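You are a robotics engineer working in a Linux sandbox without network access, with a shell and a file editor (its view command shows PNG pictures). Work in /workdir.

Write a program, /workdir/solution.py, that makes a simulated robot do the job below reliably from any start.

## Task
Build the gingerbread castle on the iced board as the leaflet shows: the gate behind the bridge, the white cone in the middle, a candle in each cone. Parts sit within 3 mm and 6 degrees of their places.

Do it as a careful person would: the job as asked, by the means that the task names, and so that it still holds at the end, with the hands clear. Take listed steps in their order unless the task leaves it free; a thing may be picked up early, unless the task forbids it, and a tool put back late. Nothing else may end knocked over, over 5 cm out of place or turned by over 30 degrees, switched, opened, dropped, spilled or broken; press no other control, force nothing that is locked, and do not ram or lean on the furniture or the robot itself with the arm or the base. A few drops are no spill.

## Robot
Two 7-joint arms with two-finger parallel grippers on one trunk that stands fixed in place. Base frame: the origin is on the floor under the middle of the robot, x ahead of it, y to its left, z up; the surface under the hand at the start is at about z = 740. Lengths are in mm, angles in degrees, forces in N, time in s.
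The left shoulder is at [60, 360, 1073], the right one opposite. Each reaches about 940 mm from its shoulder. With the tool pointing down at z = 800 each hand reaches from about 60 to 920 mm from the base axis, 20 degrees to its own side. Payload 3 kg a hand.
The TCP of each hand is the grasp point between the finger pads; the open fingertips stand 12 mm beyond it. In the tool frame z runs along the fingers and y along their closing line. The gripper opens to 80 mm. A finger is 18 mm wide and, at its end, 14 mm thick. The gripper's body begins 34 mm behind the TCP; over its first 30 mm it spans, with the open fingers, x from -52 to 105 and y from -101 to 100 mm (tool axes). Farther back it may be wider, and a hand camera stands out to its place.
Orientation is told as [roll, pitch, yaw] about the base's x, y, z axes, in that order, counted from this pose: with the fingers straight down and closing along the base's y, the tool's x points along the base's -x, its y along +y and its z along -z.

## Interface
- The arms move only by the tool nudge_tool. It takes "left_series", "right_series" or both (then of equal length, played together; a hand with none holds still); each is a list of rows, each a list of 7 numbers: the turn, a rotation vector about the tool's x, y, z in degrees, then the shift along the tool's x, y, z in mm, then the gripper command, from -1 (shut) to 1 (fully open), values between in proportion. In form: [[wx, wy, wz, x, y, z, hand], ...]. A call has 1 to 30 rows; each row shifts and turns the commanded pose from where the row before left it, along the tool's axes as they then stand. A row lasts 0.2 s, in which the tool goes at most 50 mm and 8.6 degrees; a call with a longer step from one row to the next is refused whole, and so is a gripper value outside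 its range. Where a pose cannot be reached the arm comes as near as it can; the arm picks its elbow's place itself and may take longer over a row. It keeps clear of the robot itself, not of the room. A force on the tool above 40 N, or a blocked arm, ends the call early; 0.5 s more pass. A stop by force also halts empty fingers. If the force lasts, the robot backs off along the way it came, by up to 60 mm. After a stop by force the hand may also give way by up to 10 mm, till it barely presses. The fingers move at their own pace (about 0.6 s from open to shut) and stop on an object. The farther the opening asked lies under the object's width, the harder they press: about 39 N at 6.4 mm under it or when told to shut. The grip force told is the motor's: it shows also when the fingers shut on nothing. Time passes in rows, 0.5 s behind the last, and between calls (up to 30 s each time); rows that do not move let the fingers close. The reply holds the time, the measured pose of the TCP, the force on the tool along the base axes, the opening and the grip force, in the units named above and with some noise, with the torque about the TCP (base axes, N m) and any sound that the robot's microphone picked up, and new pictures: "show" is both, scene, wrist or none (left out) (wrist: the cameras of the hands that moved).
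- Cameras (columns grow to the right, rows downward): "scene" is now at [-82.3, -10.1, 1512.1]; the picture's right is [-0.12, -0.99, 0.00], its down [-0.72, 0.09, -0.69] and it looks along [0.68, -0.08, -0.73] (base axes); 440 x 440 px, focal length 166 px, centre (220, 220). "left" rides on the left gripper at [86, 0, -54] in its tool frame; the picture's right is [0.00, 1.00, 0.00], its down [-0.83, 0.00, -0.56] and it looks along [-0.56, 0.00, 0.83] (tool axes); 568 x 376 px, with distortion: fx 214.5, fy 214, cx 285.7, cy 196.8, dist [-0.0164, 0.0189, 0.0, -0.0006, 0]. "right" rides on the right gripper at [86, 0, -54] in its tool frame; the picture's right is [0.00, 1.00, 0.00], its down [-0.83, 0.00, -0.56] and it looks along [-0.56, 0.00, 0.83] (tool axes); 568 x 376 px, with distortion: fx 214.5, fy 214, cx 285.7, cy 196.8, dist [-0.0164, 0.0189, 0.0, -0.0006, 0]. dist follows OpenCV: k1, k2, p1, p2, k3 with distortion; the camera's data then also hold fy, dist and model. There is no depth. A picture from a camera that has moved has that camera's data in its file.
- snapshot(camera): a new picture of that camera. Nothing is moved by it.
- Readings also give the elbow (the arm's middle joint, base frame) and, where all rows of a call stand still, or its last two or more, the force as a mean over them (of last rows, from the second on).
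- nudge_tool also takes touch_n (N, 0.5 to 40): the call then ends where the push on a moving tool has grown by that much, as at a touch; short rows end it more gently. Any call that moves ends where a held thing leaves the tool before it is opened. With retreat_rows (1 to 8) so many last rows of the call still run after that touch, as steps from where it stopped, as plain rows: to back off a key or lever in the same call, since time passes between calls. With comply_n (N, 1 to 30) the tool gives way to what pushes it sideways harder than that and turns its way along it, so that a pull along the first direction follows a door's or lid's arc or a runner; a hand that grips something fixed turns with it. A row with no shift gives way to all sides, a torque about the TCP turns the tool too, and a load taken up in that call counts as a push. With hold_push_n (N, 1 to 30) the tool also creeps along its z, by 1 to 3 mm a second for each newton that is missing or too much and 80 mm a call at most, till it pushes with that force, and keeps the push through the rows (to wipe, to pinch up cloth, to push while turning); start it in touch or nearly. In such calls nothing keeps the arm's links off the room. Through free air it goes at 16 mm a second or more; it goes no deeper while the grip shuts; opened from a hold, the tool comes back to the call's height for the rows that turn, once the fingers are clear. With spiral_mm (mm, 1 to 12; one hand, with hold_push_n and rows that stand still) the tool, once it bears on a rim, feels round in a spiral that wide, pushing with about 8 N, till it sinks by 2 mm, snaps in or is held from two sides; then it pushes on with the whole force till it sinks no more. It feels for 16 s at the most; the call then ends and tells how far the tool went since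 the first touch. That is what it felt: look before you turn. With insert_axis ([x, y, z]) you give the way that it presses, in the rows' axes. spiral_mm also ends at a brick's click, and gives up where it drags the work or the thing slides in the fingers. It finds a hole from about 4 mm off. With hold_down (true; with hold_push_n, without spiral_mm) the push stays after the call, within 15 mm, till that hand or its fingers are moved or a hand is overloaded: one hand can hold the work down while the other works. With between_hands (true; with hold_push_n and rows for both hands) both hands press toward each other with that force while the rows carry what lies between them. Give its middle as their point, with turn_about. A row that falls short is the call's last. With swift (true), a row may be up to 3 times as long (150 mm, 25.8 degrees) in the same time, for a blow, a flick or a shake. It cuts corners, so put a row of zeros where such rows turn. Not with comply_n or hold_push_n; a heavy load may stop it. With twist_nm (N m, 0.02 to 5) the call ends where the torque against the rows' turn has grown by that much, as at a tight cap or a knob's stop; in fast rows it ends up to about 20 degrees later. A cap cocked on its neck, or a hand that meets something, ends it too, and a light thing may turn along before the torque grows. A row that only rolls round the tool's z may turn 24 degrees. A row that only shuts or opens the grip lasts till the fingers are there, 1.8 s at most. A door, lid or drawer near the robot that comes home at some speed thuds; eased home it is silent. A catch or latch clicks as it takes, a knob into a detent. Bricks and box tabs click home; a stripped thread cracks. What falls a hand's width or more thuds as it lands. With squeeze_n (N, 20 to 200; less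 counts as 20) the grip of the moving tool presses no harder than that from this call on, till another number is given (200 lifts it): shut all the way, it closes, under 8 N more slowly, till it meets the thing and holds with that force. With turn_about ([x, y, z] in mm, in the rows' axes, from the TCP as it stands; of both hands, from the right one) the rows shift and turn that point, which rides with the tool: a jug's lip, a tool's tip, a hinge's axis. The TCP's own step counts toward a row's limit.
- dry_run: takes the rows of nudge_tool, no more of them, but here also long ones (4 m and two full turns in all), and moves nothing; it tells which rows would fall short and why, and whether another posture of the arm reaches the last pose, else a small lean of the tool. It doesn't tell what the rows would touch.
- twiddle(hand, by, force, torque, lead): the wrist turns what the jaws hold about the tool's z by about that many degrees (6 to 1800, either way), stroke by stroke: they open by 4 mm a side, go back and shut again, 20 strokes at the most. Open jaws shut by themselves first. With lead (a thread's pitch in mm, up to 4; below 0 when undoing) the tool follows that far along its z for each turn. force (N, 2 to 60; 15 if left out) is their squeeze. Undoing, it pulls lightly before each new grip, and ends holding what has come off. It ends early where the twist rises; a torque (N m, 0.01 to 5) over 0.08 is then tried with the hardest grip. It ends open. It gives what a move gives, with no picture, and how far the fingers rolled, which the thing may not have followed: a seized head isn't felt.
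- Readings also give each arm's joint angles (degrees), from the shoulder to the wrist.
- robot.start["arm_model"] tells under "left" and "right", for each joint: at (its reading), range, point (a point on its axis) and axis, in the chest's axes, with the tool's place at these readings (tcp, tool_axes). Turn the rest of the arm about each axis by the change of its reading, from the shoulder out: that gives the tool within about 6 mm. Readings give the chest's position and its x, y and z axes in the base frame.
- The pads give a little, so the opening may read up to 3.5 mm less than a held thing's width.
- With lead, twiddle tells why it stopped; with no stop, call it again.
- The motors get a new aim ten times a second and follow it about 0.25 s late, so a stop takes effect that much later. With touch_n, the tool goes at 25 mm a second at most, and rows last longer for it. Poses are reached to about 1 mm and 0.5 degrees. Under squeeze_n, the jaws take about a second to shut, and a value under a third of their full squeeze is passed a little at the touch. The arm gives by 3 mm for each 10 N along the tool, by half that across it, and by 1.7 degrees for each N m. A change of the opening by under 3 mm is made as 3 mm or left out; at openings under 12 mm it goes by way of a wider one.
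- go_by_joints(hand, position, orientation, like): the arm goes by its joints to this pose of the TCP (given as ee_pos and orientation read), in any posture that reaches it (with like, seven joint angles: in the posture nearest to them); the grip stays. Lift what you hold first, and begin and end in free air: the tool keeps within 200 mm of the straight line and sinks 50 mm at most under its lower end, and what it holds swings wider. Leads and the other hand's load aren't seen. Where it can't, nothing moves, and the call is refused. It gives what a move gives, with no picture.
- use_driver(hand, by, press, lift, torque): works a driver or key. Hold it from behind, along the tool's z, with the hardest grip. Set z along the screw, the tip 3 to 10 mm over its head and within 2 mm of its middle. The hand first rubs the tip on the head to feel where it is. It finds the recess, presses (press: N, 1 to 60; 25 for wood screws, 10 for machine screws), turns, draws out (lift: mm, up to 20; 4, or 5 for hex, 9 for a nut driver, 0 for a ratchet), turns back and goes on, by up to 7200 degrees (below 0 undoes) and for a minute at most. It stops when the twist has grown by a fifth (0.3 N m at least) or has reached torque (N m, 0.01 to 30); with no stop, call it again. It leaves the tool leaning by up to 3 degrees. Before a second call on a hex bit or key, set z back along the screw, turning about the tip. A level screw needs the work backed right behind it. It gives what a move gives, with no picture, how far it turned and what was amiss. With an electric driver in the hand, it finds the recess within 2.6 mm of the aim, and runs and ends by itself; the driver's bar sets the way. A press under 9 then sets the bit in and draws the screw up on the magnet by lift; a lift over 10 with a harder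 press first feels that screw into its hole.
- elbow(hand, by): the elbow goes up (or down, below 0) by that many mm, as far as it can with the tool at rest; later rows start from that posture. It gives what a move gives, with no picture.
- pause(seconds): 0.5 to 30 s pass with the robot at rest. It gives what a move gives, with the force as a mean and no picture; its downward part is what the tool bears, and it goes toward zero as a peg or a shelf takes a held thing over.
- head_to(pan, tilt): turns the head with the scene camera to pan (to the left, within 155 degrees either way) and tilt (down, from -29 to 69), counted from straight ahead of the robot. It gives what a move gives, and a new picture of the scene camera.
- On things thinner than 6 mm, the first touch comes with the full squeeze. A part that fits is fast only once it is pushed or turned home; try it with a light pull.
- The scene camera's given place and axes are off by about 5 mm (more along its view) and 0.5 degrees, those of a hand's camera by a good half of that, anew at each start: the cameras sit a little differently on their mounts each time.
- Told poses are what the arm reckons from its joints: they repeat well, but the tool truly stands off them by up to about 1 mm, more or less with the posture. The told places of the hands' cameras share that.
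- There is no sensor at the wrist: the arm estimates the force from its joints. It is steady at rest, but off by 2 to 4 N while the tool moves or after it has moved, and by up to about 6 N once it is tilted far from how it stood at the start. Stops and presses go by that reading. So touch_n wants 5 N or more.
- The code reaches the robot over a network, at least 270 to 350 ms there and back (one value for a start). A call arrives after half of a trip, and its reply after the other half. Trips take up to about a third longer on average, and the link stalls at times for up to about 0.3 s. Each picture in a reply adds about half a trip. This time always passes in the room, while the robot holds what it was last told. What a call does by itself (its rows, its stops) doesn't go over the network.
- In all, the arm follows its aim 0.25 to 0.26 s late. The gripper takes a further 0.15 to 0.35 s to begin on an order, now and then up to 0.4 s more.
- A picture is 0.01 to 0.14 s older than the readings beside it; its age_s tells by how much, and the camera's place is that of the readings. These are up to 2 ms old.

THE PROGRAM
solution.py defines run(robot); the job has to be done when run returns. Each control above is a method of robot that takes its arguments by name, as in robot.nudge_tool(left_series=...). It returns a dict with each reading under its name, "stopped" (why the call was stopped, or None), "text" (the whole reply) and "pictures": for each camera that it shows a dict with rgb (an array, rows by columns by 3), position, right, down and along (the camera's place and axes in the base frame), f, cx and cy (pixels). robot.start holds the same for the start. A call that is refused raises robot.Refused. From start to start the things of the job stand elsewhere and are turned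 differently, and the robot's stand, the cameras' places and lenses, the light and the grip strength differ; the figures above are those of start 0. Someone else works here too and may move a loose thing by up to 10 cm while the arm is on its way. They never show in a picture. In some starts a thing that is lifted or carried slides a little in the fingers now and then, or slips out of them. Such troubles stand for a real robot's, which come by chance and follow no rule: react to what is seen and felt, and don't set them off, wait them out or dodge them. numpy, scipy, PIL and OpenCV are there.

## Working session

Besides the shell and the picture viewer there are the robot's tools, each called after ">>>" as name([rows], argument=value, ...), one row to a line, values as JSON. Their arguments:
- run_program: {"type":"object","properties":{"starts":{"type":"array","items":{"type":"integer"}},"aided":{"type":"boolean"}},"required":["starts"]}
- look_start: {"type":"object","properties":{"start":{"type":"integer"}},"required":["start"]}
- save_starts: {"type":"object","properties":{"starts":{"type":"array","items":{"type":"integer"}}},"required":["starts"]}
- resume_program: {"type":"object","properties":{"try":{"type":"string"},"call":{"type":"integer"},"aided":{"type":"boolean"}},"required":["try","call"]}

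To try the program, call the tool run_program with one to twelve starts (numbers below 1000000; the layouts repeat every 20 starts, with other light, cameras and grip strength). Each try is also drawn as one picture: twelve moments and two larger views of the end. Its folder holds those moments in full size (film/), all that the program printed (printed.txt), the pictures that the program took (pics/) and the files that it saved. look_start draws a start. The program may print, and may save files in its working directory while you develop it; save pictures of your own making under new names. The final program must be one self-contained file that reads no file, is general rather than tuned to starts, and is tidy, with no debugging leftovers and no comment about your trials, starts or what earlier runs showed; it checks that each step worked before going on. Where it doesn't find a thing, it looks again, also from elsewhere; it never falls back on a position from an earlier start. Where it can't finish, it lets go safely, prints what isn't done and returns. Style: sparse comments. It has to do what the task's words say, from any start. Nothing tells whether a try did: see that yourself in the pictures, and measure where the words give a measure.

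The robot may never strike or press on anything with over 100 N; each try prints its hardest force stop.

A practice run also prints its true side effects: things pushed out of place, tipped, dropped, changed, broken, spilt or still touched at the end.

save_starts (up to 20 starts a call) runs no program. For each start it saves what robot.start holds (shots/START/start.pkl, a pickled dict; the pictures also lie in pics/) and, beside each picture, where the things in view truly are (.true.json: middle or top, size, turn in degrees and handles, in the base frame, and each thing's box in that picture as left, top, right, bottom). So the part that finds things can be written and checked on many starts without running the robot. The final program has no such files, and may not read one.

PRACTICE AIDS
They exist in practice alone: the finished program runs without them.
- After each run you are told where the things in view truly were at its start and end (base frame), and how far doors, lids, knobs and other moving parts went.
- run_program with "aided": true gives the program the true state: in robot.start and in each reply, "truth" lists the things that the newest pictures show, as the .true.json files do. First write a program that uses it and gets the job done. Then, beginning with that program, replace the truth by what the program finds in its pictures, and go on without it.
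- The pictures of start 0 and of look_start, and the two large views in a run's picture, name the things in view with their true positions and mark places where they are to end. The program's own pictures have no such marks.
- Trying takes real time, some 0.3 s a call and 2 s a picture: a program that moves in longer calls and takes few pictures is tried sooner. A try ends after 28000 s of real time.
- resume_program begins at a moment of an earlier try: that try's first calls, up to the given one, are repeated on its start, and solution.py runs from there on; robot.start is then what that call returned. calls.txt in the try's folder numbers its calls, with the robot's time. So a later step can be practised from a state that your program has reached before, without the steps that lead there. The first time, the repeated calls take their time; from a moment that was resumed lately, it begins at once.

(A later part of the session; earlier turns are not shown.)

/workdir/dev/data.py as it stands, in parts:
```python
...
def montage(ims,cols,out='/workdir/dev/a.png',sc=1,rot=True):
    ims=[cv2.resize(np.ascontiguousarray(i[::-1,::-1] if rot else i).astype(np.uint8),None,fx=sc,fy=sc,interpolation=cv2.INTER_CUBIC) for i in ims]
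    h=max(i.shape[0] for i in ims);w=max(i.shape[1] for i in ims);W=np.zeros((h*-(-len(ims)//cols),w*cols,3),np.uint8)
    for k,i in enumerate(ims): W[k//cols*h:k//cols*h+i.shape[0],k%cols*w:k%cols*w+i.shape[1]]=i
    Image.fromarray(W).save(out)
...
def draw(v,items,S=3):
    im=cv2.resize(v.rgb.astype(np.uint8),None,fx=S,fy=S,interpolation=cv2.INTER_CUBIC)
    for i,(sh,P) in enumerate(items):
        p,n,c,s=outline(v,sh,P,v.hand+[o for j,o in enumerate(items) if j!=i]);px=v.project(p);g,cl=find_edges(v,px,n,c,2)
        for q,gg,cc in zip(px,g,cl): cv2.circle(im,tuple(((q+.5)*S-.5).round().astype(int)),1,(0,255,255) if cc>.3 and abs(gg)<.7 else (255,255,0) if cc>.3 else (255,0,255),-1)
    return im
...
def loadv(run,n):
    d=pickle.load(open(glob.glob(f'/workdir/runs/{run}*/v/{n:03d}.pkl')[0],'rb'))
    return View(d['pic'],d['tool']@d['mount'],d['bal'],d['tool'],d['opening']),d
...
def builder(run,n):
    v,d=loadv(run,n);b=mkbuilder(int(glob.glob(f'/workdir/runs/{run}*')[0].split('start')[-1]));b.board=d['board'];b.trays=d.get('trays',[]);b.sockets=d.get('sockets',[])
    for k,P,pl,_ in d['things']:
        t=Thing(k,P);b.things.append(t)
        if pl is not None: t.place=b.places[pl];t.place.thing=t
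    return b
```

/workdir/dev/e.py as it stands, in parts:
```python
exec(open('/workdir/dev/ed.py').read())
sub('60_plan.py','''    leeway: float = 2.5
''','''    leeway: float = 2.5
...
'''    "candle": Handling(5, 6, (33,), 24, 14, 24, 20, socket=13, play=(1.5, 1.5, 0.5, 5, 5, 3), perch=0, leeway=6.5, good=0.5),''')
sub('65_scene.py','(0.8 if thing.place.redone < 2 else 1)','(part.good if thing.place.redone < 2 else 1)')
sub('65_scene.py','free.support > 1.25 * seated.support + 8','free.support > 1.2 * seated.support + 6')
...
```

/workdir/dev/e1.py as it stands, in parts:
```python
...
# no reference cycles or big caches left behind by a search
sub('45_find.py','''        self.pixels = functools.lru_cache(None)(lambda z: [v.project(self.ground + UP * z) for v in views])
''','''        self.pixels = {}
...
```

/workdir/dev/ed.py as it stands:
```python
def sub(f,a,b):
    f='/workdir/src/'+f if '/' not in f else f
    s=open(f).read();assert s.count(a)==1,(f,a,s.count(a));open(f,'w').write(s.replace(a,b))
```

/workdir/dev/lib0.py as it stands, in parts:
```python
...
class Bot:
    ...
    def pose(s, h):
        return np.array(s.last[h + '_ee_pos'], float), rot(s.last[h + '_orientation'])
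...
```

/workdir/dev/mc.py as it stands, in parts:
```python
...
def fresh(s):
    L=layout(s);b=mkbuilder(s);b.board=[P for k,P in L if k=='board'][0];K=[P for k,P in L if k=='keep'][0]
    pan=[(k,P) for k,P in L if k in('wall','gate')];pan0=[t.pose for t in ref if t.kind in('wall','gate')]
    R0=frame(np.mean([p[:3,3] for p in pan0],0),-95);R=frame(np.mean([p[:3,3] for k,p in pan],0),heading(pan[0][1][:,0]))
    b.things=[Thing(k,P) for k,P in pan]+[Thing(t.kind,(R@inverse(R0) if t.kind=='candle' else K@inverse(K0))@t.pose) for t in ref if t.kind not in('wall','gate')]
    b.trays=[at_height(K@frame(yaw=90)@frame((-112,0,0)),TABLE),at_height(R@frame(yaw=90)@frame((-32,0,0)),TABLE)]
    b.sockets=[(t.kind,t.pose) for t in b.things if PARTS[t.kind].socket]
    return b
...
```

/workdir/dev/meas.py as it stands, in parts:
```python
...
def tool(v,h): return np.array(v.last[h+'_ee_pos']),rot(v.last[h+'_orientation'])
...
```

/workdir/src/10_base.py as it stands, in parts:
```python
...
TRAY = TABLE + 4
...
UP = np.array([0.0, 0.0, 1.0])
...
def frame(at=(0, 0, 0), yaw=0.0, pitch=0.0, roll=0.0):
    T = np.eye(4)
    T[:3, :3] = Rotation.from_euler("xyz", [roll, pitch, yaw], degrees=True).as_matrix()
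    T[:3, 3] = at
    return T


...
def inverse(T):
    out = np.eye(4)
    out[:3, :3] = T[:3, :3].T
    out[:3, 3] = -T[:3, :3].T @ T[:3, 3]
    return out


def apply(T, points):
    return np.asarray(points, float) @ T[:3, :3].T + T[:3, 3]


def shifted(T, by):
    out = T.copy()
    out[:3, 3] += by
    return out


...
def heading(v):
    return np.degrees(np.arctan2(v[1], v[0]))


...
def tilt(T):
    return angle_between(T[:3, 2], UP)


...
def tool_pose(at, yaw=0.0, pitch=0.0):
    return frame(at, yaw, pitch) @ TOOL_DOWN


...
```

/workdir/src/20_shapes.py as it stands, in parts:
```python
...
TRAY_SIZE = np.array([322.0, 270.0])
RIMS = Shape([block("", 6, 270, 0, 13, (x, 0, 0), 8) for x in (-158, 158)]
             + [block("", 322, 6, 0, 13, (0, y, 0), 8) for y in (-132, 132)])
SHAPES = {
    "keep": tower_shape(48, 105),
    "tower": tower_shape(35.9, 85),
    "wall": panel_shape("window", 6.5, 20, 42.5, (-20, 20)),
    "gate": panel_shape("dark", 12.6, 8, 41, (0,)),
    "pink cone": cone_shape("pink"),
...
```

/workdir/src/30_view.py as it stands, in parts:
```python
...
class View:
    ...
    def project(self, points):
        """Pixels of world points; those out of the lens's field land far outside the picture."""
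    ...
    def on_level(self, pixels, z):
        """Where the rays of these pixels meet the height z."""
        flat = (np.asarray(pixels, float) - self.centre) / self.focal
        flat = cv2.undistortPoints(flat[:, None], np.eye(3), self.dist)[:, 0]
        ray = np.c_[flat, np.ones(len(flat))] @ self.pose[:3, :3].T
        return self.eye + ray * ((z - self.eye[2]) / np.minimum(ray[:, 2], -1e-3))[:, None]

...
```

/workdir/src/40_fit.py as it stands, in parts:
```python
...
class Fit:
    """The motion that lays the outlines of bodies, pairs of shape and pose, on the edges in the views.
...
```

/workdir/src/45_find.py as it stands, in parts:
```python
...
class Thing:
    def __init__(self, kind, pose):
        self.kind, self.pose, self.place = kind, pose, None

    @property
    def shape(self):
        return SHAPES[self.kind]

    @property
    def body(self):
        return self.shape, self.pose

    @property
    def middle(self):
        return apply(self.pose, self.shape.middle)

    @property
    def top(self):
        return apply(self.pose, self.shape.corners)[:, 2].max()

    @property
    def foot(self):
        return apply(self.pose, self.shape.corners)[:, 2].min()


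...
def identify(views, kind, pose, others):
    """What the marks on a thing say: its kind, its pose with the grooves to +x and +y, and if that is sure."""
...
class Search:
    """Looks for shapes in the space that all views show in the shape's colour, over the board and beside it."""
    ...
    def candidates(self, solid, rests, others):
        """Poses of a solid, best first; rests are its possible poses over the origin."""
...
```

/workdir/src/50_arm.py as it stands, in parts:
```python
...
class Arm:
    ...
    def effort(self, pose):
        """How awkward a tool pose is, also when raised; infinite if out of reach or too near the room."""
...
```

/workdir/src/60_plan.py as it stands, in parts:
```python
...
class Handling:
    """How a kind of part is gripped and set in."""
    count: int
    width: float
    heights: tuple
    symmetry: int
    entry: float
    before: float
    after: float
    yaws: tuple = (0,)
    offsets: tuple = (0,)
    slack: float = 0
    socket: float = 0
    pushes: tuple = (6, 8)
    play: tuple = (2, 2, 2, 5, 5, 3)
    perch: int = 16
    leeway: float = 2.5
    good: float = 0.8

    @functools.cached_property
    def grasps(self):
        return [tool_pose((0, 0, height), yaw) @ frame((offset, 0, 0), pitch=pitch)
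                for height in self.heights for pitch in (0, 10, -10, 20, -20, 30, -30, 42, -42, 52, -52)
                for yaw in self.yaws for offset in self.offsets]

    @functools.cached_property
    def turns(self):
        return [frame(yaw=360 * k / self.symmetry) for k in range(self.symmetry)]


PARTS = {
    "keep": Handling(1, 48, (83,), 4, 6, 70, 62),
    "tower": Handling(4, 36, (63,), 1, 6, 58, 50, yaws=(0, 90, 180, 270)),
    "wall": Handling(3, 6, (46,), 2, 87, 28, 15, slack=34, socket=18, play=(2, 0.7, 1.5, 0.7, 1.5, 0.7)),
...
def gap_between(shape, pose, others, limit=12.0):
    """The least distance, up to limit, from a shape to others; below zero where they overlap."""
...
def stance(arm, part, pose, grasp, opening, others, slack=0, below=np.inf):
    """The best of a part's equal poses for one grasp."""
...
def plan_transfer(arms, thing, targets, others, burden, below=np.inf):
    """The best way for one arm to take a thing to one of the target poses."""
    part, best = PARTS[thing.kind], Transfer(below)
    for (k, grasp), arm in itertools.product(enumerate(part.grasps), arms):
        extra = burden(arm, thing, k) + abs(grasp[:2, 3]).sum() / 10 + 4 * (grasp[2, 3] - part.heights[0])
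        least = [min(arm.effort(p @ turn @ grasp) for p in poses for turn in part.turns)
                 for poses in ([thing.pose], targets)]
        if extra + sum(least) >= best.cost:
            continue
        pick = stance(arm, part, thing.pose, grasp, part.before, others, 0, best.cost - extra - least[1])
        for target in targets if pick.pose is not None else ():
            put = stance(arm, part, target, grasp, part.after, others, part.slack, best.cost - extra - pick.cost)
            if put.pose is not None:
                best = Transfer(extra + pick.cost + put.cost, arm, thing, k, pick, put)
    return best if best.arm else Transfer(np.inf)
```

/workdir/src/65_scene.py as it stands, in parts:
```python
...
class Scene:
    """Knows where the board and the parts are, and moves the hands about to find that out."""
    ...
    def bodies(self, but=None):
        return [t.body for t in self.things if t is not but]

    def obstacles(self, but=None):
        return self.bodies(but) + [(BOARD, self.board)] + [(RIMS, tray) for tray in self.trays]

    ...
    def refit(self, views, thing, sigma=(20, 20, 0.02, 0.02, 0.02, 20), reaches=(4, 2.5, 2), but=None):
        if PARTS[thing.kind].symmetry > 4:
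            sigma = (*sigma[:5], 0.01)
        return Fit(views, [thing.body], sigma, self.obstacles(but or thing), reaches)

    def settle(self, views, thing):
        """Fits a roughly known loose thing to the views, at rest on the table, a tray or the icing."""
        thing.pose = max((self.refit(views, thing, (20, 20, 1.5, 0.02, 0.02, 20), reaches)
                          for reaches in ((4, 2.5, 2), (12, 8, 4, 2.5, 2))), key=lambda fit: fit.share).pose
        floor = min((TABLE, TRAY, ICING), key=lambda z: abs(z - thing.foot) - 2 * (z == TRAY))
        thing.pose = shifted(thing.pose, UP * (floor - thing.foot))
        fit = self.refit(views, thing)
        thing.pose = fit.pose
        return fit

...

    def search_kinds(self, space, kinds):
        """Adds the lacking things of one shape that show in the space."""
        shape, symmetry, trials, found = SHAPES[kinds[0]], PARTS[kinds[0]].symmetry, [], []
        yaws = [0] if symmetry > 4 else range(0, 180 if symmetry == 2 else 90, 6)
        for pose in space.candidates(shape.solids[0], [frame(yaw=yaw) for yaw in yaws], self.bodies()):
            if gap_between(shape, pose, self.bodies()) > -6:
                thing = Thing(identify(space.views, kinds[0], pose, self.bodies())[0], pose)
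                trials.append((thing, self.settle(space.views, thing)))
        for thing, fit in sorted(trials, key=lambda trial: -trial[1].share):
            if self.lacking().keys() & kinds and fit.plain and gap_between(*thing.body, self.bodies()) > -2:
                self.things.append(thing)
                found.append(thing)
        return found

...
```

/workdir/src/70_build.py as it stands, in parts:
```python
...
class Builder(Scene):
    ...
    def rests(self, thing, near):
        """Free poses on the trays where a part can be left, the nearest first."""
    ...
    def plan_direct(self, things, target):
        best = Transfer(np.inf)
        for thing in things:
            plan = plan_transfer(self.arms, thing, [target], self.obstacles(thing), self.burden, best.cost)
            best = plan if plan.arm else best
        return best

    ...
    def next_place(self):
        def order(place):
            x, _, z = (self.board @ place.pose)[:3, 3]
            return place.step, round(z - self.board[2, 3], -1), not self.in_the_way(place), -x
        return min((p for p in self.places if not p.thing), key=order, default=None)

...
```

```bash
cd /workdir && grep -l "SLIP call 162" runs/*/log.txt; f=$(grep -l "SLIP call 162" runs/*/log.txt | head -1); grep -v "  fit" $f | grep -B6 -A14 "SLIP call 162" | cut -c1-200; ls $(dirname $f); head -20 dev/plansim.py
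```

```text
runs/016_start113/log.txt
  look 43 right [616.8 -14.7 986.5] [ -0.3   9.7 -35.9] open 80.1 t=325 elb [ 246. -262. 1323.]
PLAN 7 wall right direct cost 6.6 grasp 0 [-0.  89.5] [ 0.  84.3] short 27.6 0.3s
  look 44 right [ 619.3 -359.3  842.5] [-0.1  0.2 89.4] open 28.0 t=335 elb [ 259. -375. 1332.]
    feel False err [ 0.3 -0.7 -0.3] [ 0.  -0.3 -0.1] F [-1.0, -0.6, -1.2]
  look 45 right [ 619.7 -360.3  789.9] [ 0.  -0.3 89.4] open 28.0 t=340 elb [ 289. -378. 1305.]
TROUBLE the wall has slipped out of the hand call 162
    SLIP call 162 [ 619.2 -359.2  881.3] [ 0.  -0.3 89.4] t=345 stopped in row 4 (right hand): the held thing left the tool; the commanded pose is now the measured one []
  look 46 right [ 514.1 -358.6  953. ] [ 0.1 -5.   0.3] open 79.8 t=351 elb [ 102. -356. 1397.]
  look 47 right [ 614.9 -365.7  959.4] [-0.1 19.9 59.9] open 79.8 t=355 elb [ 220. -356. 1357.]
  look 48 right [ 598.3 -321.1  955.2] [ -0.2  10.  -59.9] open 79.8 t=361 elb [ 194. -355. 1371.]
  search 1.5s [('wall', 620, -360, 744, 89, 0)] unsure []
PLAN 7 wall right direct cost 6.6 grasp 0 [-0.  89.7] [ 0.  84.3] short 27.6 0.3s
  look 49 right [ 561.1 -359.7  842.2] [-0.   0.1 89.8] open 28.0 t=374 elb [ 226. -380. 1354.]
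    feel False err [ 0.4 -0.1 -0. ] [-0.   0.1  0. ] F [-0.3, 0.0, -1.8]
  look 50 right [ 561.7 -359.5  790. ] [ 0.   0.1 89.3] open 28.0 t=378 elb [ 263. -385. 1328.]
  look 51 right [706.9 -42.2 948.2] [-0.1  0.1 84.7] open 5.9 t=389 elb [ 301. -265. 1272.]
    feel False err [-0.4  0.5  0.3] [-0.  -0.  -0.3] F [0.2, -0.9, -1.5]
  look 52 right [706.3 -40.8 903.5] [ 0.   0.1 84.6] open 5.9 t=394 elb [ 311. -261. 1257.]
    feel False err [-0.1 -0.7 -0.1] [-0.  -0.   0.2] F [-0.3, -2.5, -1.6]
    near err [0.1 0.6 0.2] [ 0.1 -0.  -0.4]
    feel False err [ 0.5 -0.3  0.4] [ 0.1 -0.   0.2] F [-1.3, 1.4, -0.6]
calls.txt
film
film.png
log.txt
pics
printed.txt
s
solution.py
v
exec(open('/workdir/dev/data.py').read())
import json,time
def layout(s):
    T=[]
    for c in ('scene','left','right'): T+=json.load(open(f'/workdir/shots/{s}/pics/000_{c}.true.json'))['things']
    return truthof([(0,0,{'truth':T})])
ref=builder('009_start0',14).things;K0=frame(ref[9].pose[:3,3],-93);P0=[t for t in ref if t.kind=='wall']
def sim(s,mod=None):
    L=layout(s);b=mkbuilder(s);b.board=[P for k,P in L if k=='board'][0];K=[P for k,P in L if k=='keep'][0]
    pan=[(k,P) for k,P in L if k in('wall','gate')];pan0=[t.pose for t in ref if t.kind in('wall','gate')]
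    R0=frame(np.mean([p[:3,3] for p in pan0],0),-95);R=frame(np.mean([p[:3,3] for k,p in pan],0),heading(pan[0][1][:,0]))
    b.things=[Thing(k,P) for k,P in pan]+[Thing(t.kind,(R@inverse(R0) if t.kind=='candle' else K@inverse(K0))@t.pose) for t in ref if t.kind not in('wall','gate')]
    found=[t for t in b.things if t.kind not in('wall','gate','candle')]
    b.trays=[at_height(K@frame(yaw=90)@frame((-112,0,0)),TABLE),at_height(R@frame(yaw=90)@frame((-32,0,0)),TABLE)]
    if mod: mod(b)
    st=dict(gap=99,stretch=0,rows=0,turn=0)
    def move(self,*path,pace=45):
        for g in path:
            for p in self.between(self.tool,g,pace): st['gap']=min(st['gap'],b.room.gap(p));(b.room.gap(p)<8 and print('tight',self.name,p[:3,3],np.array(self.angles(p)),b.room.gap(p),st['rows']));st['stretch']=max(st['stretch'],self.stretch(p));st['rows']+=1;st['turn']=max(st['turn'],abs(self.angles(p)[3]))
            self.tool=g
```

```bash
cd /workdir && rm -rf src_v7 && cp -r src src_v7 && python3 - <<'E'
import sys; sys.path.insert(0,'dev')
from ed import sub
sub('60_plan.py','''    good: float = 0.8

    @functools.cached_property
    def grasps(self):
        return [tool_pose((0, 0, height), yaw) @ frame((offset, 0, 0), pitch=pitch)
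                for height in self.heights for pitch in (0, 10, -10, 20, -20, 30, -30, 42, -42, 52, -52)
                for yaw in self.yaws for offset in self.offsets]
''','''    good: float = 0.8
    fallen: tuple = ()

    @functools.cached_property
    def grasps(self):
        pitches = (0, 10, -10, 20, -20, 30, -30, 42, -42, 52, -52)
        return [tool_pose((0, 0, height), yaw) @ frame((offset, 0, 0), pitch=pitch)
                for height, pitch, offset in [*itertools.product(self.heights, pitches, self.offsets), *self.fallen]
                for yaw in self.yaws]
''')
sub('60_plan.py','''PARTS = {
    "keep": Handling(1, 48, (83,), 4, 6, 70, 62),
    "tower": Handling(4, 36, (63,), 1, 6, 58, 50, yaws=(0, 90, 180, 270)),''','''def sideways(near_top, middle, out):
    """Height, pitch and offset of the grasps on a lying part: to stand it up, and to carry it as it lies."""
    return [(near_top, -pitch, out) for pitch in (45, 56)] + [(middle, s * pitch, -s * out) for pitch in (90, 70, 110) for s in (1, -1)]


PARTS = {
    "keep": Handling(1, 48, (83,), 4, 6, 70, 62, fallen=sideways(85, 55, 14)),
    "tower": Handling(4, 36, (63,), 1, 6, 58, 50, yaws=(0, 90, 180, 270), fallen=sideways(70, 45, 10)),''')
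sub('60_plan.py','''        least = [min(arm.effort(p @ turn @ grasp) for p in poses for turn in part.turns)
                 for poses in ([thing.pose], targets)]
        if extra + sum(least) >= best.cost:
            continue
        pick = stance(arm, part, thing.pose, grasp, part.before, others, 0, best.cost - extra - least[1])
''','''        efforts = (min(arm.effort(p @ turn @ grasp) for p in poses for turn in part.turns) for poses in ([thing.pose], targets))
        if extra + (first := next(efforts)) >= best.cost or extra + first + (second := next(efforts)) >= best.cost:
            continue
        pick = stance(arm, part, thing.pose, grasp, part.before, others, 0, best.cost - extra - second)
''')
E
cat > dev/mcl.py <<'E'
exec(open('/workdir/dev/mc.py').read().split("def trial")[0])
def lying(kind):
    sh=SHAPES[kind];P=frame(pitch=90);P=shifted(P,-apply(P,sh.middle));return shifted(P,-UP*apply(P,sh.corners)[:,2].min())
def scene(s,kind,seed):
    rng=np.random.default_rng(seed);b=fresh(s);skip=rng.integers(PARTS[kind].count)
    while (p:=b.next_place()).kind!=kind or skip:
        if p.kind==kind: skip-=1
        t=b.plan_direct([t for t in b.loose if t.kind==p.kind],b.board@p.pose).thing if p.kind==kind else None
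        t=t or [t for t in b.loose if t.kind==p.kind][0];t.pose=b.board@p.pose;t.place=p;p.thing=t
    ts=[t for t in b.loose if t.kind==kind];t=ts[rng.integers(len(ts))]
    for _ in range(500):
        a=rng.uniform(0,360);P=frame((*t.pose[:2,3],TRAY),a)@frame((rng.uniform(20,90),0,0),rng.normal(0,50))@lying(kind)
        if gap_between(t.shape,P,b.bodies(t))>0:
            inside=any((abs(apply(inverse(T),apply(P,t.shape.middle))[:2])<TRAY_SIZE/2).all() for T in b.trays)
            if gap_between(t.shape,P,[(RIMS,T) for T in b.trays])<0:
                if kind=='candle': continue
                P=shifted(P,UP*7)
            t.pose=P;return b,t,p
if __name__=='__main__':
  kind=sys.argv[1]
  for seed in range(int(sys.argv[2]),int(sys.argv[3])):
    b,t,p=scene(seed%20,kind,seed);t0=time.time();O=b.obstacles(t)
    anyp=plan_transfer(b.arms,t,[t.pose],O,b.burden)
    d=plan_transfer(b.arms,t,[b.board@p.pose],O,b.burden)
    R=list(itertools.islice(b.rests(t,t.pose),200))
    up=plan_transfer(b.arms,t,R,O,b.burden)
    two=0
    if anyp.arm and not up.arm:
        beds=[frame(r[:3,3],y)@lying(kind) for r in R[::2] for y in range(0,360,45)]
        beds=[x for x in beds if gap_between(t.shape,x,b.bodies(t)+[(RIMS,T) for T in b.trays])>5]
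        for x in beds:
            if plan_transfer(b.arms,Thing(kind,x),R,O,b.burden).arm and plan_transfer(b.arms,t,[x],O,b.burden).arm: two=1;break
    print(kind,seed,'left',len([x for x in b.loose if x.kind==kind]),'pick %.0f direct %.0f up %.0f two %d  %.0fs'%(anyp.cost,d.cost,up.cost,two,time.time()-t0),flush=True)
E
export OMP_NUM_THREADS=1; (timeout 500 python3 dev/mcl.py tower 0 30 > /tmp/a.txt & timeout 500 python3 dev/mcl.py keep 0 20 > /tmp/b.txt; wait); cat /tmp/a.txt /tmp/b.txt
```

```text
tower 0 left 1 pick -71 direct inf up inf two 1  4s
tower 1 left 3 pick -71 direct inf up inf two 1  1s
tower 2 left 1 pick -70 direct 92 up 92 two 0  1s
tower 3 left 1 pick -71 direct 91 up 91 two 0  1s
tower 4 left 2 pick -70 direct inf up inf two 1  2s
tower 5 left 2 pick -66 direct inf up inf two 1  5s
tower 6 left 3 pick inf direct inf up inf two 0  0s
tower 7 left 1 pick -71 direct inf up inf two 1  1s
tower 8 left 2 pick -55 direct 93 up inf two 1  4s
tower 9 left 3 pick inf direct inf up inf two 0  1s
tower 10 left 1 pick -71 direct 95 up 95 two 0  1s
tower 11 left 4 pick inf direct inf up inf two 0  1s
tower 12 left 2 pick -71 direct 65 up 68 two 0  1s
tower 13 left 1 pick inf direct inf up inf two 0  0s
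tower 14 left 4 pick inf direct inf up inf two 0  1s
tower 15 left 1 pick inf direct inf up inf two 0  1s
tower 16 left 2 pick -70 direct 68 up 71 two 0  1s
tower 17 left 2 pick -55 direct inf up inf two 1  5s
tower 18 left 1 pick -70 direct inf up inf two 1  2s
tower 19 left 2 pick -71 direct 63 up 67 two 0  1s
tower 20 left 1 pick -71 direct 97 up inf two 1  2s
tower 21 left 3 pick -66 direct inf up inf two 0  5s
tower 22 left 1 pick -70 direct 64 up 67 two 0  1s
tower 23 left 4 pick -58 direct inf up inf two 0  3s
tower 24 left 3 pick inf direct inf up inf two 0  0s
tower 25 left 2 pick -71 direct 98 up inf two 1  4s
tower 26 left 1 pick -66 direct inf up inf two 1  1s
tower 27 left 4 pick -67 direct inf up 70 two 0  1s
tower 28 left 2 pick inf direct inf up inf two 0  0s
tower 29 left 1 pick -71 direct 66 up 69 two 0  1s
keep 0 left 1 pick inf direct inf up inf two 0  0s
keep 1 left 1 pick inf direct inf up inf two 0  0s
keep 2 left 1 pick -111 direct inf up inf two 0  0s
keep 3 left 1 pick -92 direct inf up inf two 0  0s
keep 4 left 1 pick inf direct inf up inf two 0  0s
keep 5 left 1 pick -111 direct inf up inf two 0  0s
keep 6 left 1 pick -103 direct inf up inf two 0  0s
keep 7 left 1 pick -94 direct inf up inf two 0  0s
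keep 8 left 1 pick inf direct inf up inf two 0  0s
keep 9 left 1 pick inf direct inf up inf two 0  0s
keep 10 left 1 pick inf direct inf up inf two 0  0s
keep 11 left 1 pick inf direct inf up inf two 0  0s
keep 12 left 1 pick inf direct inf up inf two 0  0s
keep 13 left 1 pick inf direct inf up inf two 0  0s
keep 14 left 1 pick inf direct inf up inf two 0  0s
keep 15 left 1 pick inf direct inf up inf two 0  0s
keep 16 left 1 pick -94 direct inf up inf two 0  0s
keep 17 left 1 pick inf direct inf up inf two 0  0s
keep 18 left 1 pick inf direct inf up inf two 0  0s
keep 19 left 1 pick inf direct inf up inf two 0  0s
```

```bash
cd /workdir; ls -t dev | head -50 | tr '\n' ' '; grep -l "resum\|s/0" dev/*.py; ls runs/018_start142/s runs/011* runs/012*; tail -30 runs/012*/solution.py
```

```text
mcl.py ts.py a.png t.py drops.py o1.txt insp.py e.py cand.py o2.txt mc.py plansim.py data.py hook.py e1.py moved.py t2.py o.txt drop.py ed.py e5.py err.py rows.pkl b.png elbow_exp.py show.py dims.py glob.py.txt m0.pkl col.py e4.py lib0.py meas.py e3.py calib1.py cal_tcp.npy cal_cam.npy calib0.py cam.py e2.py v.py m.png tab.py dev/calib0.py
dev/col.py
dev/drops.py
dev/plansim.py
dev/tab.py
runs/011_start16:
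calls.txt
film
film.png
log.txt
pics
printed.txt
solution.py

runs/012_start16:
calls.txt
film
film.png
log.txt
pics
printed.txt
solution.py

runs/018_start142/s:
00084.6.pkl
00153.6.pkl
00196.1.pkl
00241.3.pkl
00344.3.pkl
        return View(picture, self.tool @ self.mount, self.balance, self.tool, self.opening)
def run(robot):
    a=Arm(robot,'left');log=open('log.txt','w');last={}
    note=a.note
    def n(r): last.update(r);note(r)
    a.note=n;n(robot.start)
    def say(w):
        e=np.array(last['left_elbow'])-a.shoulder;u=unit((a.tool[:3,3]-a.shoulder)[:2])
        print('%-22s'%w,a.tool[:3,3].round(),'off %d'%(u[0]*e[1]-u[1]*e[0]),np.round(last['left_elbow']),np.round(last['left_joint angles']),'t%.1f'%last['clock'],last['stopped'] or '',file=log,flush=True)
    def go(x,y,z,yaw=0,pitch=0): a.move(tool_pose((x,y,z),yaw,pitch));say('go %d %d'%(yaw,pitch))
    def el(by):
        try: r=robot.elbow(hand='left',by=by);n(r);say('elbow %d'%by);print(r['text'][:160].replace('\n',' | '),file=log)
        except robot.Refused as e: print('refused',e,file=log)

    def gj(d,pos=None,ori=None):
        j=np.array(last['left_joint angles']);T=a.tool if pos is None else tool_pose(pos,ori)
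        az=a.bearing(T[:3,3]);j[0]=-az+d;j[2]=-d;j[4]=0;j[6]=a.angles(T)[2]-az
        try:
            r=robot.go_by_joints(hand='left',position=last['left_ee_pos'] if pos is None else list(pos),orientation=last['left_orientation'] if pos is None else [0,0,ori],like=list(map(float,j)));n(r);say('joints %d'%d)
            print('   like',j.round(),last['left_orientation'],last['left_ft_force'],[l for l in r['text'].split('\n') if not l.startswith(('left_','right_','clock','chest','head'))],file=log)
        except robot.Refused as e: print('refused',e,file=log)
    def tr(f,*x):
        try: f(*x)
        except Trouble as e: say('TROUBLE');print(e,last['text'][-400:],file=log)
    b=Arm(robot,'right');b.move(tool_pose((335,-370,1050)))
    say('start')
    def drift(): tr(go,554,-112,1000,20);tr(go,620,-30,1000,-100);tr(go,660,226,1000,-87)
    drift();el(100);print(last['left_orientation'],last['left_ft_force'],file=log);tr(go,660,226,1000,-87);el(100);tr(go,660,226,1000,-87)
    drift();gj(0);tr(go,660,226,1000,-87);tr(go,660,300,900,-87);tr(go,660,300,1000,-87);gj(20);gj(-20);gj(0)
    drift();tr(go,620,-30,1000,-100);gj(0,(680,300,1000),-87);gj(0,(450,330,1000),60);gj(0,(620,-30,1000),-100);gj(0,(760,300,950),0);gj(15)
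```

```bash
cd /workdir && grep -A12 "PLAN 1[5-9] candle" runs/018_start141/log.txt | grep "look\|PLAN" | head -8 | cut -c1-120; grep -A12 "PLAN 1[5-9] candle" runs/018_start140/log.txt | grep "look\|PLAN" | head -4 | cut -c1-120; cat dev/drops.py; grep -H "^DROP" runs/014*/log.txt | cut -c6-100 | grep -i "candle\|cone"
```

```text
PLAN 15 candle right direct cost 0.0 grasp 0 [-0. 45.] [-0. 80.] short 0.0 1.0s
  look 110 right [ 443.  -357.9  832.3] [-0.  -0.1 45.1] open 24.0 t=903 elb [ 164. -361. 1383.]
  look 111 right [ 444.6 -358.2  777.5] [-0.  -0.1 45.1] open 24.0 t=908 elb [ 225. -363. 1355.]
  look 112 right [572.9 -64.8 976.1] [-0.2  0.2 79.7] open 6.0 t=918 elb [ 203. -300. 1361.]
PLAN 17 candle right direct cost 0.0 grasp 0 [-0. 45.] [-0.  65.1] short 0.0 0.6s
  look 115 right [ 442.4 -398.7  832. ] [-0.  -0.1 44.8] open 24.0 t=940 elb [ 165. -370. 1382.]
  look 116 right [ 443.9 -398.2  777. ] [-0.3  0.3 45.3] open 24.0 t=945 elb [ 225. -375. 1354.]
  look 117 right [ 672.8 -207.9  975.3] [ 0.2  0.1 64.8] open 6.0 t=955 elb [ 244. -332. 1341.]
PLAN 17 candle right direct cost 0.0 grasp 0 [-0. 30.] [ 0.  64.7] short 0.0 0.9s
  look 119 right [ 496.6 -463.3  831.9] [ 0.2  0.  30. ] open 24.0 t=958 elb [ 198. -399. 1366.]
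  look 120 right [ 496.6 -463.5  777. ] [ 0.2  0.  30. ] open 24.0 t=962 elb [ 243. -413. 1338.]
  look 121 right [ 697.3 -141.1  974.6] [-0.3  0.1 64.6] open 5.9 t=974 elb [ 270. -303. 1317.]
exec(open('/workdir/dev/data.py').read())
for run in sorted(glob.glob('/workdir/runs/014*')):
    run=run.split('/')[-1];L=open(f'/workdir/runs/{run}/log.txt').read().split('\n');print(run)
    for i,l in enumerate(L):
        if l.startswith('DROP'):
            kind=l[5:l.index('[')].strip();at=np.array(l[l.index('[')+1:l.index(']')].split(),float)
            ns=[int(x.split()[1]) for x in L[i:i+9] if x.startswith('  look')][:3]
            pre=[int(x.split()[1]) for x in L[:i] if x.startswith('  look')][-1]
            old={tuple(t['centre']) for n in range(4,pre+1) for t in loadv(run,n)[1]['truth'] or []}
            T={tuple(t['centre']):t for n in ns for t in loadv(run,n)[1]['truth'] or [] if KIND.get(t['name'])==kind and not any(np.linalg.norm(np.subtract(t['centre'],o))<1.8 for o in old)}
            B=loadv(run,pre)[1]['board']
            print('  ',kind,'foot z %.0f'%(at[2]-PARTS[kind].heights[0]),'at',apply(inverse(B),at)[:2].round(),ns[:1],[(apply(inverse(B),t['centre']).round().tolist(),t['tilt']) for t in T.values()])
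014_start64/log.txt:DROP pink cone [570.  162.3 879.7] call 249
014_start64/log.txt:DROP pink cone [551.  263.6 920. ] call 268
014_start64/log.txt:DROP pink cone [ 594.5 -158.2  867.5] call 289
014_start64/log.txt:DROP pink cone [579.6 342.2 942. ] call 312
014_start64/log.txt:DROP white cone [576.  251.6 941.2] call 327
014_start67/log.txt:DROP pink cone [505.1 146.2 919.6] call 254
014_start67/log.txt:DROP pink cone [ 668.  -147.6  919.7] call 276
014_start67/log.txt:DROP pink cone [557.1 -31.2 875.6] call 298
014_start67/log.txt:DROP pink cone [523.8 -26.9 941.4] call 319
014_start67/log.txt:DROP white cone [616.7 -95.3 903.7] call 343
014_start69/log.txt:DROP pink cone [689.3  50.7 894. ] call 248
014_start69/log.txt:DROP pink cone [684.  -72.2 898.3] call 273
014_start69/log.txt:DROP pink cone [557.9  69.8 920.2] call 293
014_start69/log.txt:DROP pink cone [559.8 -67.  875.5] call 317
014_start69/log.txt:DROP white cone [624.2  -9.1 941.5] call 346
```

```bash
cd /workdir && python3 dev/drops.py 2>&1 | cut -c1-150; cat > dev/t.py <<'E'
exec(open('dev/data.py').read())
ims=[]
for run,n in (('018_start141',110),('018_start141',112),('018_start140',119),('018_start141',4),('018_start141',5),('018_start140',6)):
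    v,d=loadv(run,n)
    c=[P for k,P,_,_ in d['things'] if k=='candle'] or [frame((445,-358,744))]
    if n in (5,6,4): c=[P for k,P,_,_ in loadv(run,8)[1]['things'] if k=='candle']
    P=min(c,key=lambda P:np.linalg.norm(P[:2,3]-v.tool[:2,3]))
    u,w=v.project(apply(P,[(0,0,40)]))[0].astype(int);u=np.clip(u,50,500);w=np.clip(w,50,320)
    ims.append(v.rgb[w-50:w+50,u-50:u+50])
montage(ims,3,sc=4)
E
python3 dev/t.py
```

```text
014_start60
014_start61
   keep foot z 874 at [-298.   -2.] [15] [([-262.0, 6890.0, -60702.0], 0)]
   tower foot z 896 at [-62.  62.] [20] [([-119.0, 63.0, 12.0], 110)]
   tower foot z 895 at [-102.   26.] [25] [([-131.0, -54.0, 0.0], 90)]
   tower foot z 880 at [-384.  -86.] [30] []
   tower foot z 832 at [ 62. -61.] [36] [([62.0, -62.0, 40.0], 0)]
   wall foot z 862 at [-1. 62.] [42] [([-1.0, 62.0, 33.0], 0)]
   wall foot z 894 at [309.  -2.] [47] []
   wall foot z 894 at [62.  1.] [52] [([57.0, 132.0, 30.0], 175)]
014_start62
   tower foot z 902 at [-174.   52.] [21] [([1400.0, 6869.0, -60779.0], 102), ([-206.0, 34.0, 32.0], 0)]
   tower foot z 903 at [-205.  -44.] [26] [([4434.0, 7074.0, -60722.0], 1)]
   tower foot z 857 at [-62. -61.] [32] [([-84.0, -176.0, -0.0], 90)]
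   tower foot z 818 at [ 62. -62.] [38] [([62.0, -63.0, 40.0], 0)]
   wall foot z 902 at [-1. 63.] [43] [([-4.0, 65.0, 33.0], 0)]
   wall foot z 881 at [-62.   0.] [49] [([-62.0, 0.0, 33.0], 0)]
   wall foot z 862 at [277.  73.] [54] [([279.0, 47.0, 14.0], 69)]
014_start64
   bridge foot z 901 at [ -0. -91.] [60] []
   pink cone foot z 862 at [-260.  -46.] [65] []
   pink cone foot z 902 at [-363.  -52.] [70] [([-416.0, -72.0, 10.0], 0)]
   pink cone foot z 850 at [ 62. -62.] [77] []
   pink cone foot z 924 at [-437.  -15.] [82] []
   white cone foot z 923 at [-347.  -30.] [87] [([-347.0, -29.0, 12.0], 0)]
014_start66
   tower foot z 902 at [-194.   23.] [20] [([169.0, 7053.0, -60718.0], 1)]
   tower foot z 902 at [-227.  -65.] [25] [([3075.0, 7799.0, -60721.0], 0)]
   tower foot z 901 at [-251.   12.] [30] [([1137.0, 7301.0, -60719.0], 0)]
   tower foot z 902 at [-187.  -93.] [35] [([-230.0, -164.0, 5.0], 90)]
   wall foot z 862 at [349. 176.] [40] []
   wall foot z 862 at [372.  62.] [45] []
   wall foot z 902 at [385.   5.] [50] [([386.0, 8.0, 19.0], 4)]
014_start67
   bridge foot z 901 at [-15. -88.] [61] []
   pink cone foot z 902 at [-237. -122.] [66] [([-237.0, -124.0, 10.0], 0)]
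   pink cone foot z 902 at [49. 53.] [71] [([-420.0, -120.0, 10.0], 0), ([-240.0, -117.0, 10.0], 0), ([-419.0, -193.0, 10.0], 0), ([-0.0, 53.0, 76.0],
   pink cone foot z 858 at [-62. -62.] [77] [([-63.0, -63.0, 104.0], 0), ([-63.0, -62.0, 123.0], 1)]
   pink cone foot z 923 at [-65. -96.] [82] [([-124.0, -111.0, 6.0], 0)]
   white cone foot z 886 at [-1. -0.] [88] [([-2.0, 0.0, 123.0], 0), ([-1.0, 0.0, 143.0], 1)]
014_start69
   pink cone foot z 876 at [-62.  62.] [66] [([-63.0, 61.0, 124.0], 0), ([-129.0, -55.0, -5.0], 104)]
   pink cone foot z 880 at [61. 63.] [73] [([62.0, 63.0, 104.0], 0)]
   pink cone foot z 902 at [-75. -70.] [78] [([-131.0, -102.0, 7.0], 0)]
   pink cone foot z 858 at [ 62. -62.] [84] [([62.0, -62.0, 105.0], 1)]
   white cone foot z 924 at [ 1. -0.] [91] [([-37.0, -17.0, 85.0], 18)]
014_start70
014_start72
   tower foot z 818 at [62. 62.] [21] [([63.0, 62.0, 40.0], 0)]
   tower foot z 862 at [-397.  107.] [26] []
   tower foot z 789 at [ 61. -62.] [32] [([61.0, -63.0, 62.0], 0)]
   tower foot z 902 at [-216.   94.] [36] [([3699.0, 6410.0, -60716.0], 0)]
   wall foot z 851 at [ 0. 62.] [43] [([2.0, 61.0, 33.0], 0)]
   wall foot z 901 at [69. -2.] [48] [([92.0, -13.0, 33.0], 0)]
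   wall foot z 862 at [294.  44.] [53] []
   gate foot z 902 at [124. -41.] [58] [([189.0, -32.0, 23.0], 5)]
014_start73
   tower foot z 791 at [-60.  62.] [21] [([-62.0, 62.0, 60.0], 0)]
   tower foot z 902 at [-212.    8.] [25] [([-212.0, 1.0, 27.0], 53), ([-135.0, -8.0, 14.0], 82)]
   tower foot z 832 at [-201.   66.] [30] []
   wall foot z 877 at [-1. 62.] [40] [([0.0, 61.0, 33.0], 0)]
   wall foot z 902 at [ 42. -14.] [45] [([81.0, -21.0, 33.0], 0)]
   wall foot z 890 at [315. 122.] [50] []
```

View /workdir/dev/a.png

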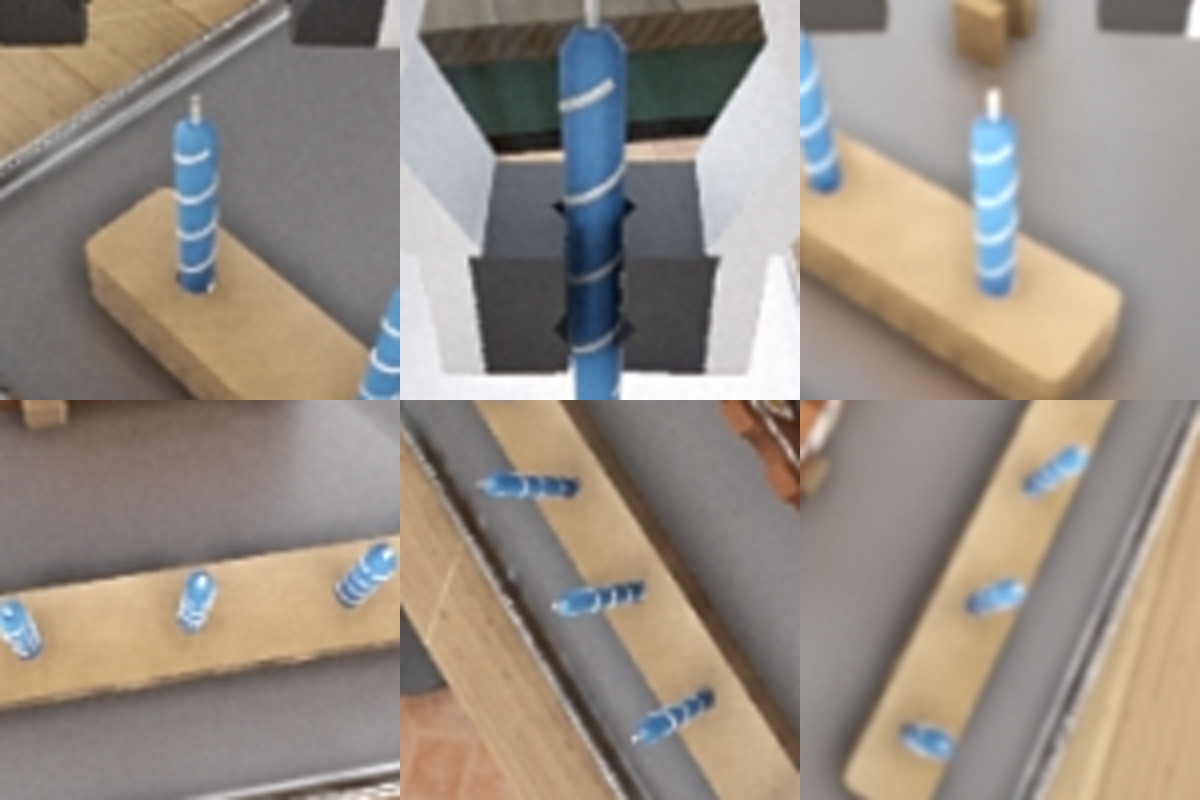

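```bash
cd /workdir && python3 - <<'E'
import sys; sys.path.insert(0,'dev')
from ed import sub
sub('45_find.py','''    @property
    def foot(self):
        return apply(self.pose, self.shape.corners)[:, 2].min()
''','''    @property
    def foot(self):
        return apply(self.pose, self.shape.corners)[:, 2].min()

    @property
    def lying(self):
        return tilt(self.pose) > 40

    @property
    def level(self):
        """An upright frame on the thing; if it lies, in its middle and with x along it."""
        return frame(self.middle, heading(self.pose[:3, 2])) if self.lying else self.pose

    def end_for_end(self):
        return Thing(self.kind, self.pose @ frame(UP * self.shape.solids[0].corners[:, 2].max(), roll=180))
''')
sub('65_scene.py','''        if PARTS[thing.kind].symmetry > 4:
            sigma = (*sigma[:5], 0.01)
        return Fit(views, [thing.body], sigma, self.obstacles(but or thing), reaches)
''','''        if PARTS[thing.kind].symmetry > 4 and not thing.lying:
            sigma = (*sigma[:5], 0.01)
        return Fit(views, [thing.body], sigma, self.obstacles(but or thing), reaches, thing.level)
''')
sub('65_scene.py','''        thing.pose = max((self.refit(views, thing, (20, 20, 1.5, 0.02, 0.02, 20), reaches)
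                          for reaches in ((4, 2.5, 2), (12, 8, 4, 2.5, 2))), key=lambda fit: fit.share).pose
''','''        guesses, sigma = [thing], (20, 20, 1.5, 0.02, 0.02, 20)
        if thing.lying:
            guesses, sigma = [thing, thing.end_for_end()], (20, 20, 5, 3, 8, 20)
        fit = max((self.refit(views, guess, sigma, reaches, thing) for guess in guesses
                   for reaches in ((4, 2.5, 2), (12, 8, 4, 2.5, 2))), key=lambda fit: fit.share)
        thing.pose = fit.pose
        if thing.lying:
            return fit
''')
sub('65_scene.py','''    def search_kinds(self, space, kinds):
        """Adds the lacking things of one shape that show in the space."""
        shape, symmetry, trials, found = SHAPES[kinds[0]], PARTS[kinds[0]].symmetry, [], []
        yaws = [0] if symmetry > 4 else range(0, 180 if symmetry == 2 else 90, 6)
        for pose in space.candidates(shape.solids[0], [frame(yaw=yaw) for yaw in yaws], self.bodies()):
''','''    def search_kinds(self, space, kinds, lying):
        """Adds the lacking things of one shape that show in the space, standing or lying."""
        shape, symmetry, trials, found = SHAPES[kinds[0]], PARTS[kinds[0]].symmetry, [], []
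        rests = [frame(yaw=yaw) for yaw in ([0] if symmetry > 4 else range(0, 180 if symmetry == 2 else 90, 6))]
        if lying:
            rests = [frame(UP * (PARTS[kinds[0]].width / 2 + z), yaw, 90) for yaw in range(0, 180, 6) for z in (0, 12)]
        for pose in space.candidates(shape.solids[0], rests, self.bodies()):
''')
E
cat > dev/tl.py <<'E'
exec(open('dev/data.py').read())
import time
ims=[]
for run,n in (('018_start142',33),('014_start61',20),('014_start61',25),('014_start62',32),('014_start66',35),('014_start73',25),('014_start73',30),('014_start61',30),('014_start72',26)):
    vs,ds=zip(*[loadv(run,n+k) for k in range(3)]);b=builder(run,n);vs=list(vs)
    c=np.mean([v.on_level([(284,188)],750)[0] for v in vs],0)
    sp=Search(vs,c,b.board);t0=time.time()
    _s=Scene.settle;log=[]
    def st(self,views,thing):
        f=_s(self,views,thing);log.append((round(f.share,2),round(f.support),thing.middle.round().tolist(),round(tilt(thing.pose))));return f
    Scene.settle=st
    f=b.search_kinds(sp,['tower'],True);Scene.settle=_s
    T=[(t['centre'],t['tilt'],t['yaw']) for d in ds for t in d['truth'] or [] if 'grooved' in t['name'] and t['tilt']>30][:3]
    print(run,n,'%.0fs'%(time.time()-t0),sorted(log)[::-1][:4],'T',T)
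    for t in f[:1]:
        print('    flip',b.refit(vs,t.end_for_end(),(20,20,5,3,8,20),but=t).share,b.refit(vs,t,(20,20,5,3,8,20)).share,identify(vs,'tower',t.pose,b.bodies(t))[2])
    P=f[0].middle if f else c
    for v in vs:
        im=draw(v,[t.body for t in f]+[t.body for t in b.things if t not in f],2);u,w=(v.project(P[None])[0]*2).astype(int);u=np.clip(u,130,1000);w=np.clip(w,130,620)
        ims.append(im[w-130:w+130,u-130:u+130])
montage(ims,6)
E
python3 dev/tl.py
```

```text
018_start142 33 2s [(np.float64(0.68), 179, [795.0, 184.0, 765.0], 99), (np.float64(0.13), 38, [893.0, 43.0, 768.0], 99)] T []
    flip 0.5040314385553323 0.6815880803404134 True
014_start61 20 2s [(np.float64(0.8), 222, [705.0, -30.0, 770.0], 110), (np.float64(0.18), 40, [687.0, 127.0, 773.0], 98), (np.float64(0.07), 18, [837.0, -31.0, 769.0], 101)] T [([706.0, -31.0, 770.0], 110, 169.0), ([706.0, -31.0, 770.0], 110, 169.0), ([706.0, -31.0, 770.0], 110, 169.0)]
    flip 0.5755811436604891 0.7920366106500117 True
014_start61 25 2s [(np.float64(0.79), 227, [706.0, -31.0, 770.0], 110), (np.float64(0.67), 207, [592.0, 1.0, 758.0], 90), (np.float64(0.25), 56, [664.0, 159.0, 774.0], 104), (np.float64(0.06), 18, [836.0, -26.0, 768.0], 103)] T [([593.0, 1.0, 758.0], 90, -88.0), ([706.0, -31.0, 770.0], 110, 169.0), ([593.0, 1.0, 758.0], 90, -88.0)]
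    flip 0.5895486512583756 0.7921610421543002 False
014_start62 32 3s [(np.float64(0.8), 266, [501.0, 69.0, 758.0], 89), (np.float64(0.38), 122, [688.0, 142.0, 761.0], 104), (np.float64(0.33), 104, [692.0, 137.0, 764.0], 77), (np.float64(0.2), 68, [671.0, 158.0, 758.0], 81)] T [([7520.0, -1909.0, -60010.0], 102, 12.0), ([501.0, 69.0, 758.0], 90, -164.0), ([7520.0, -1909.0, -60010.0], 102, 12.0)]
    flip 0.6410778190661979 0.807705097359888 True
014_start66 35 2s [(np.float64(0.73), 233, [467.0, 230.0, 762.0], 90), (np.float64(0.31), 88, [588.0, 201.0, 766.0], 86), (np.float64(0.19), 50, [668.0, 214.0, 773.0], 79), (np.float64(0.19), 48, [642.0, 140.0, 771.0], 86)] T [([467.0, 230.0, 762.0], 90, -134.0), ([467.0, 230.0, 762.0], 90, -134.0), ([467.0, 230.0, 762.0], 90, -134.0)]
014_start73 25 1s [(np.float64(0.11), 27, [877.0, 27.0, 767.0], 104)] T [([668.0, 175.0, 785.0], 53, 3.0), ([651.0, 100.0, 772.0], 82, 88.0), ([668.0, 175.0, 785.0], 53, 3.0)]
014_start73 30 2s [(np.float64(0.22), 49, [711.0, 158.0, 778.0], 94), (np.float64(0.19), 54, [728.0, 157.0, 769.0], 82), (np.float64(0.14), 41, [880.0, 20.0, 764.0], 104)] T [([668.0, 175.0, 785.0], 53, 3.0), ([651.0, 100.0, 772.0], 82, 88.0), ([668.0, 175.0, 785.0], 53, 3.0)]
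014_start61 30 3s [(np.float64(0.78), 216, [591.0, 0.0, 759.0], 90), (np.float64(0.42), 87, [635.0, 252.0, 760.0], 93), (np.float64(0.28), 78, [674.0, 141.0, 769.0], 90), (np.float64(0.23), 69, [671.0, 146.0, 772.0], 82)] T [([593.0, 1.0, 758.0], 90, -88.0), ([706.0, -31.0, 770.0], 110, 169.0), ([593.0, 1.0, 758.0], 90, -88.0)]
    flip 0.6105471558998301 0.7825755052996943 True
014_start72 26 1s [(np.float64(0.15), 44, [674.0, 423.0, 769.0], 95)] T []
```

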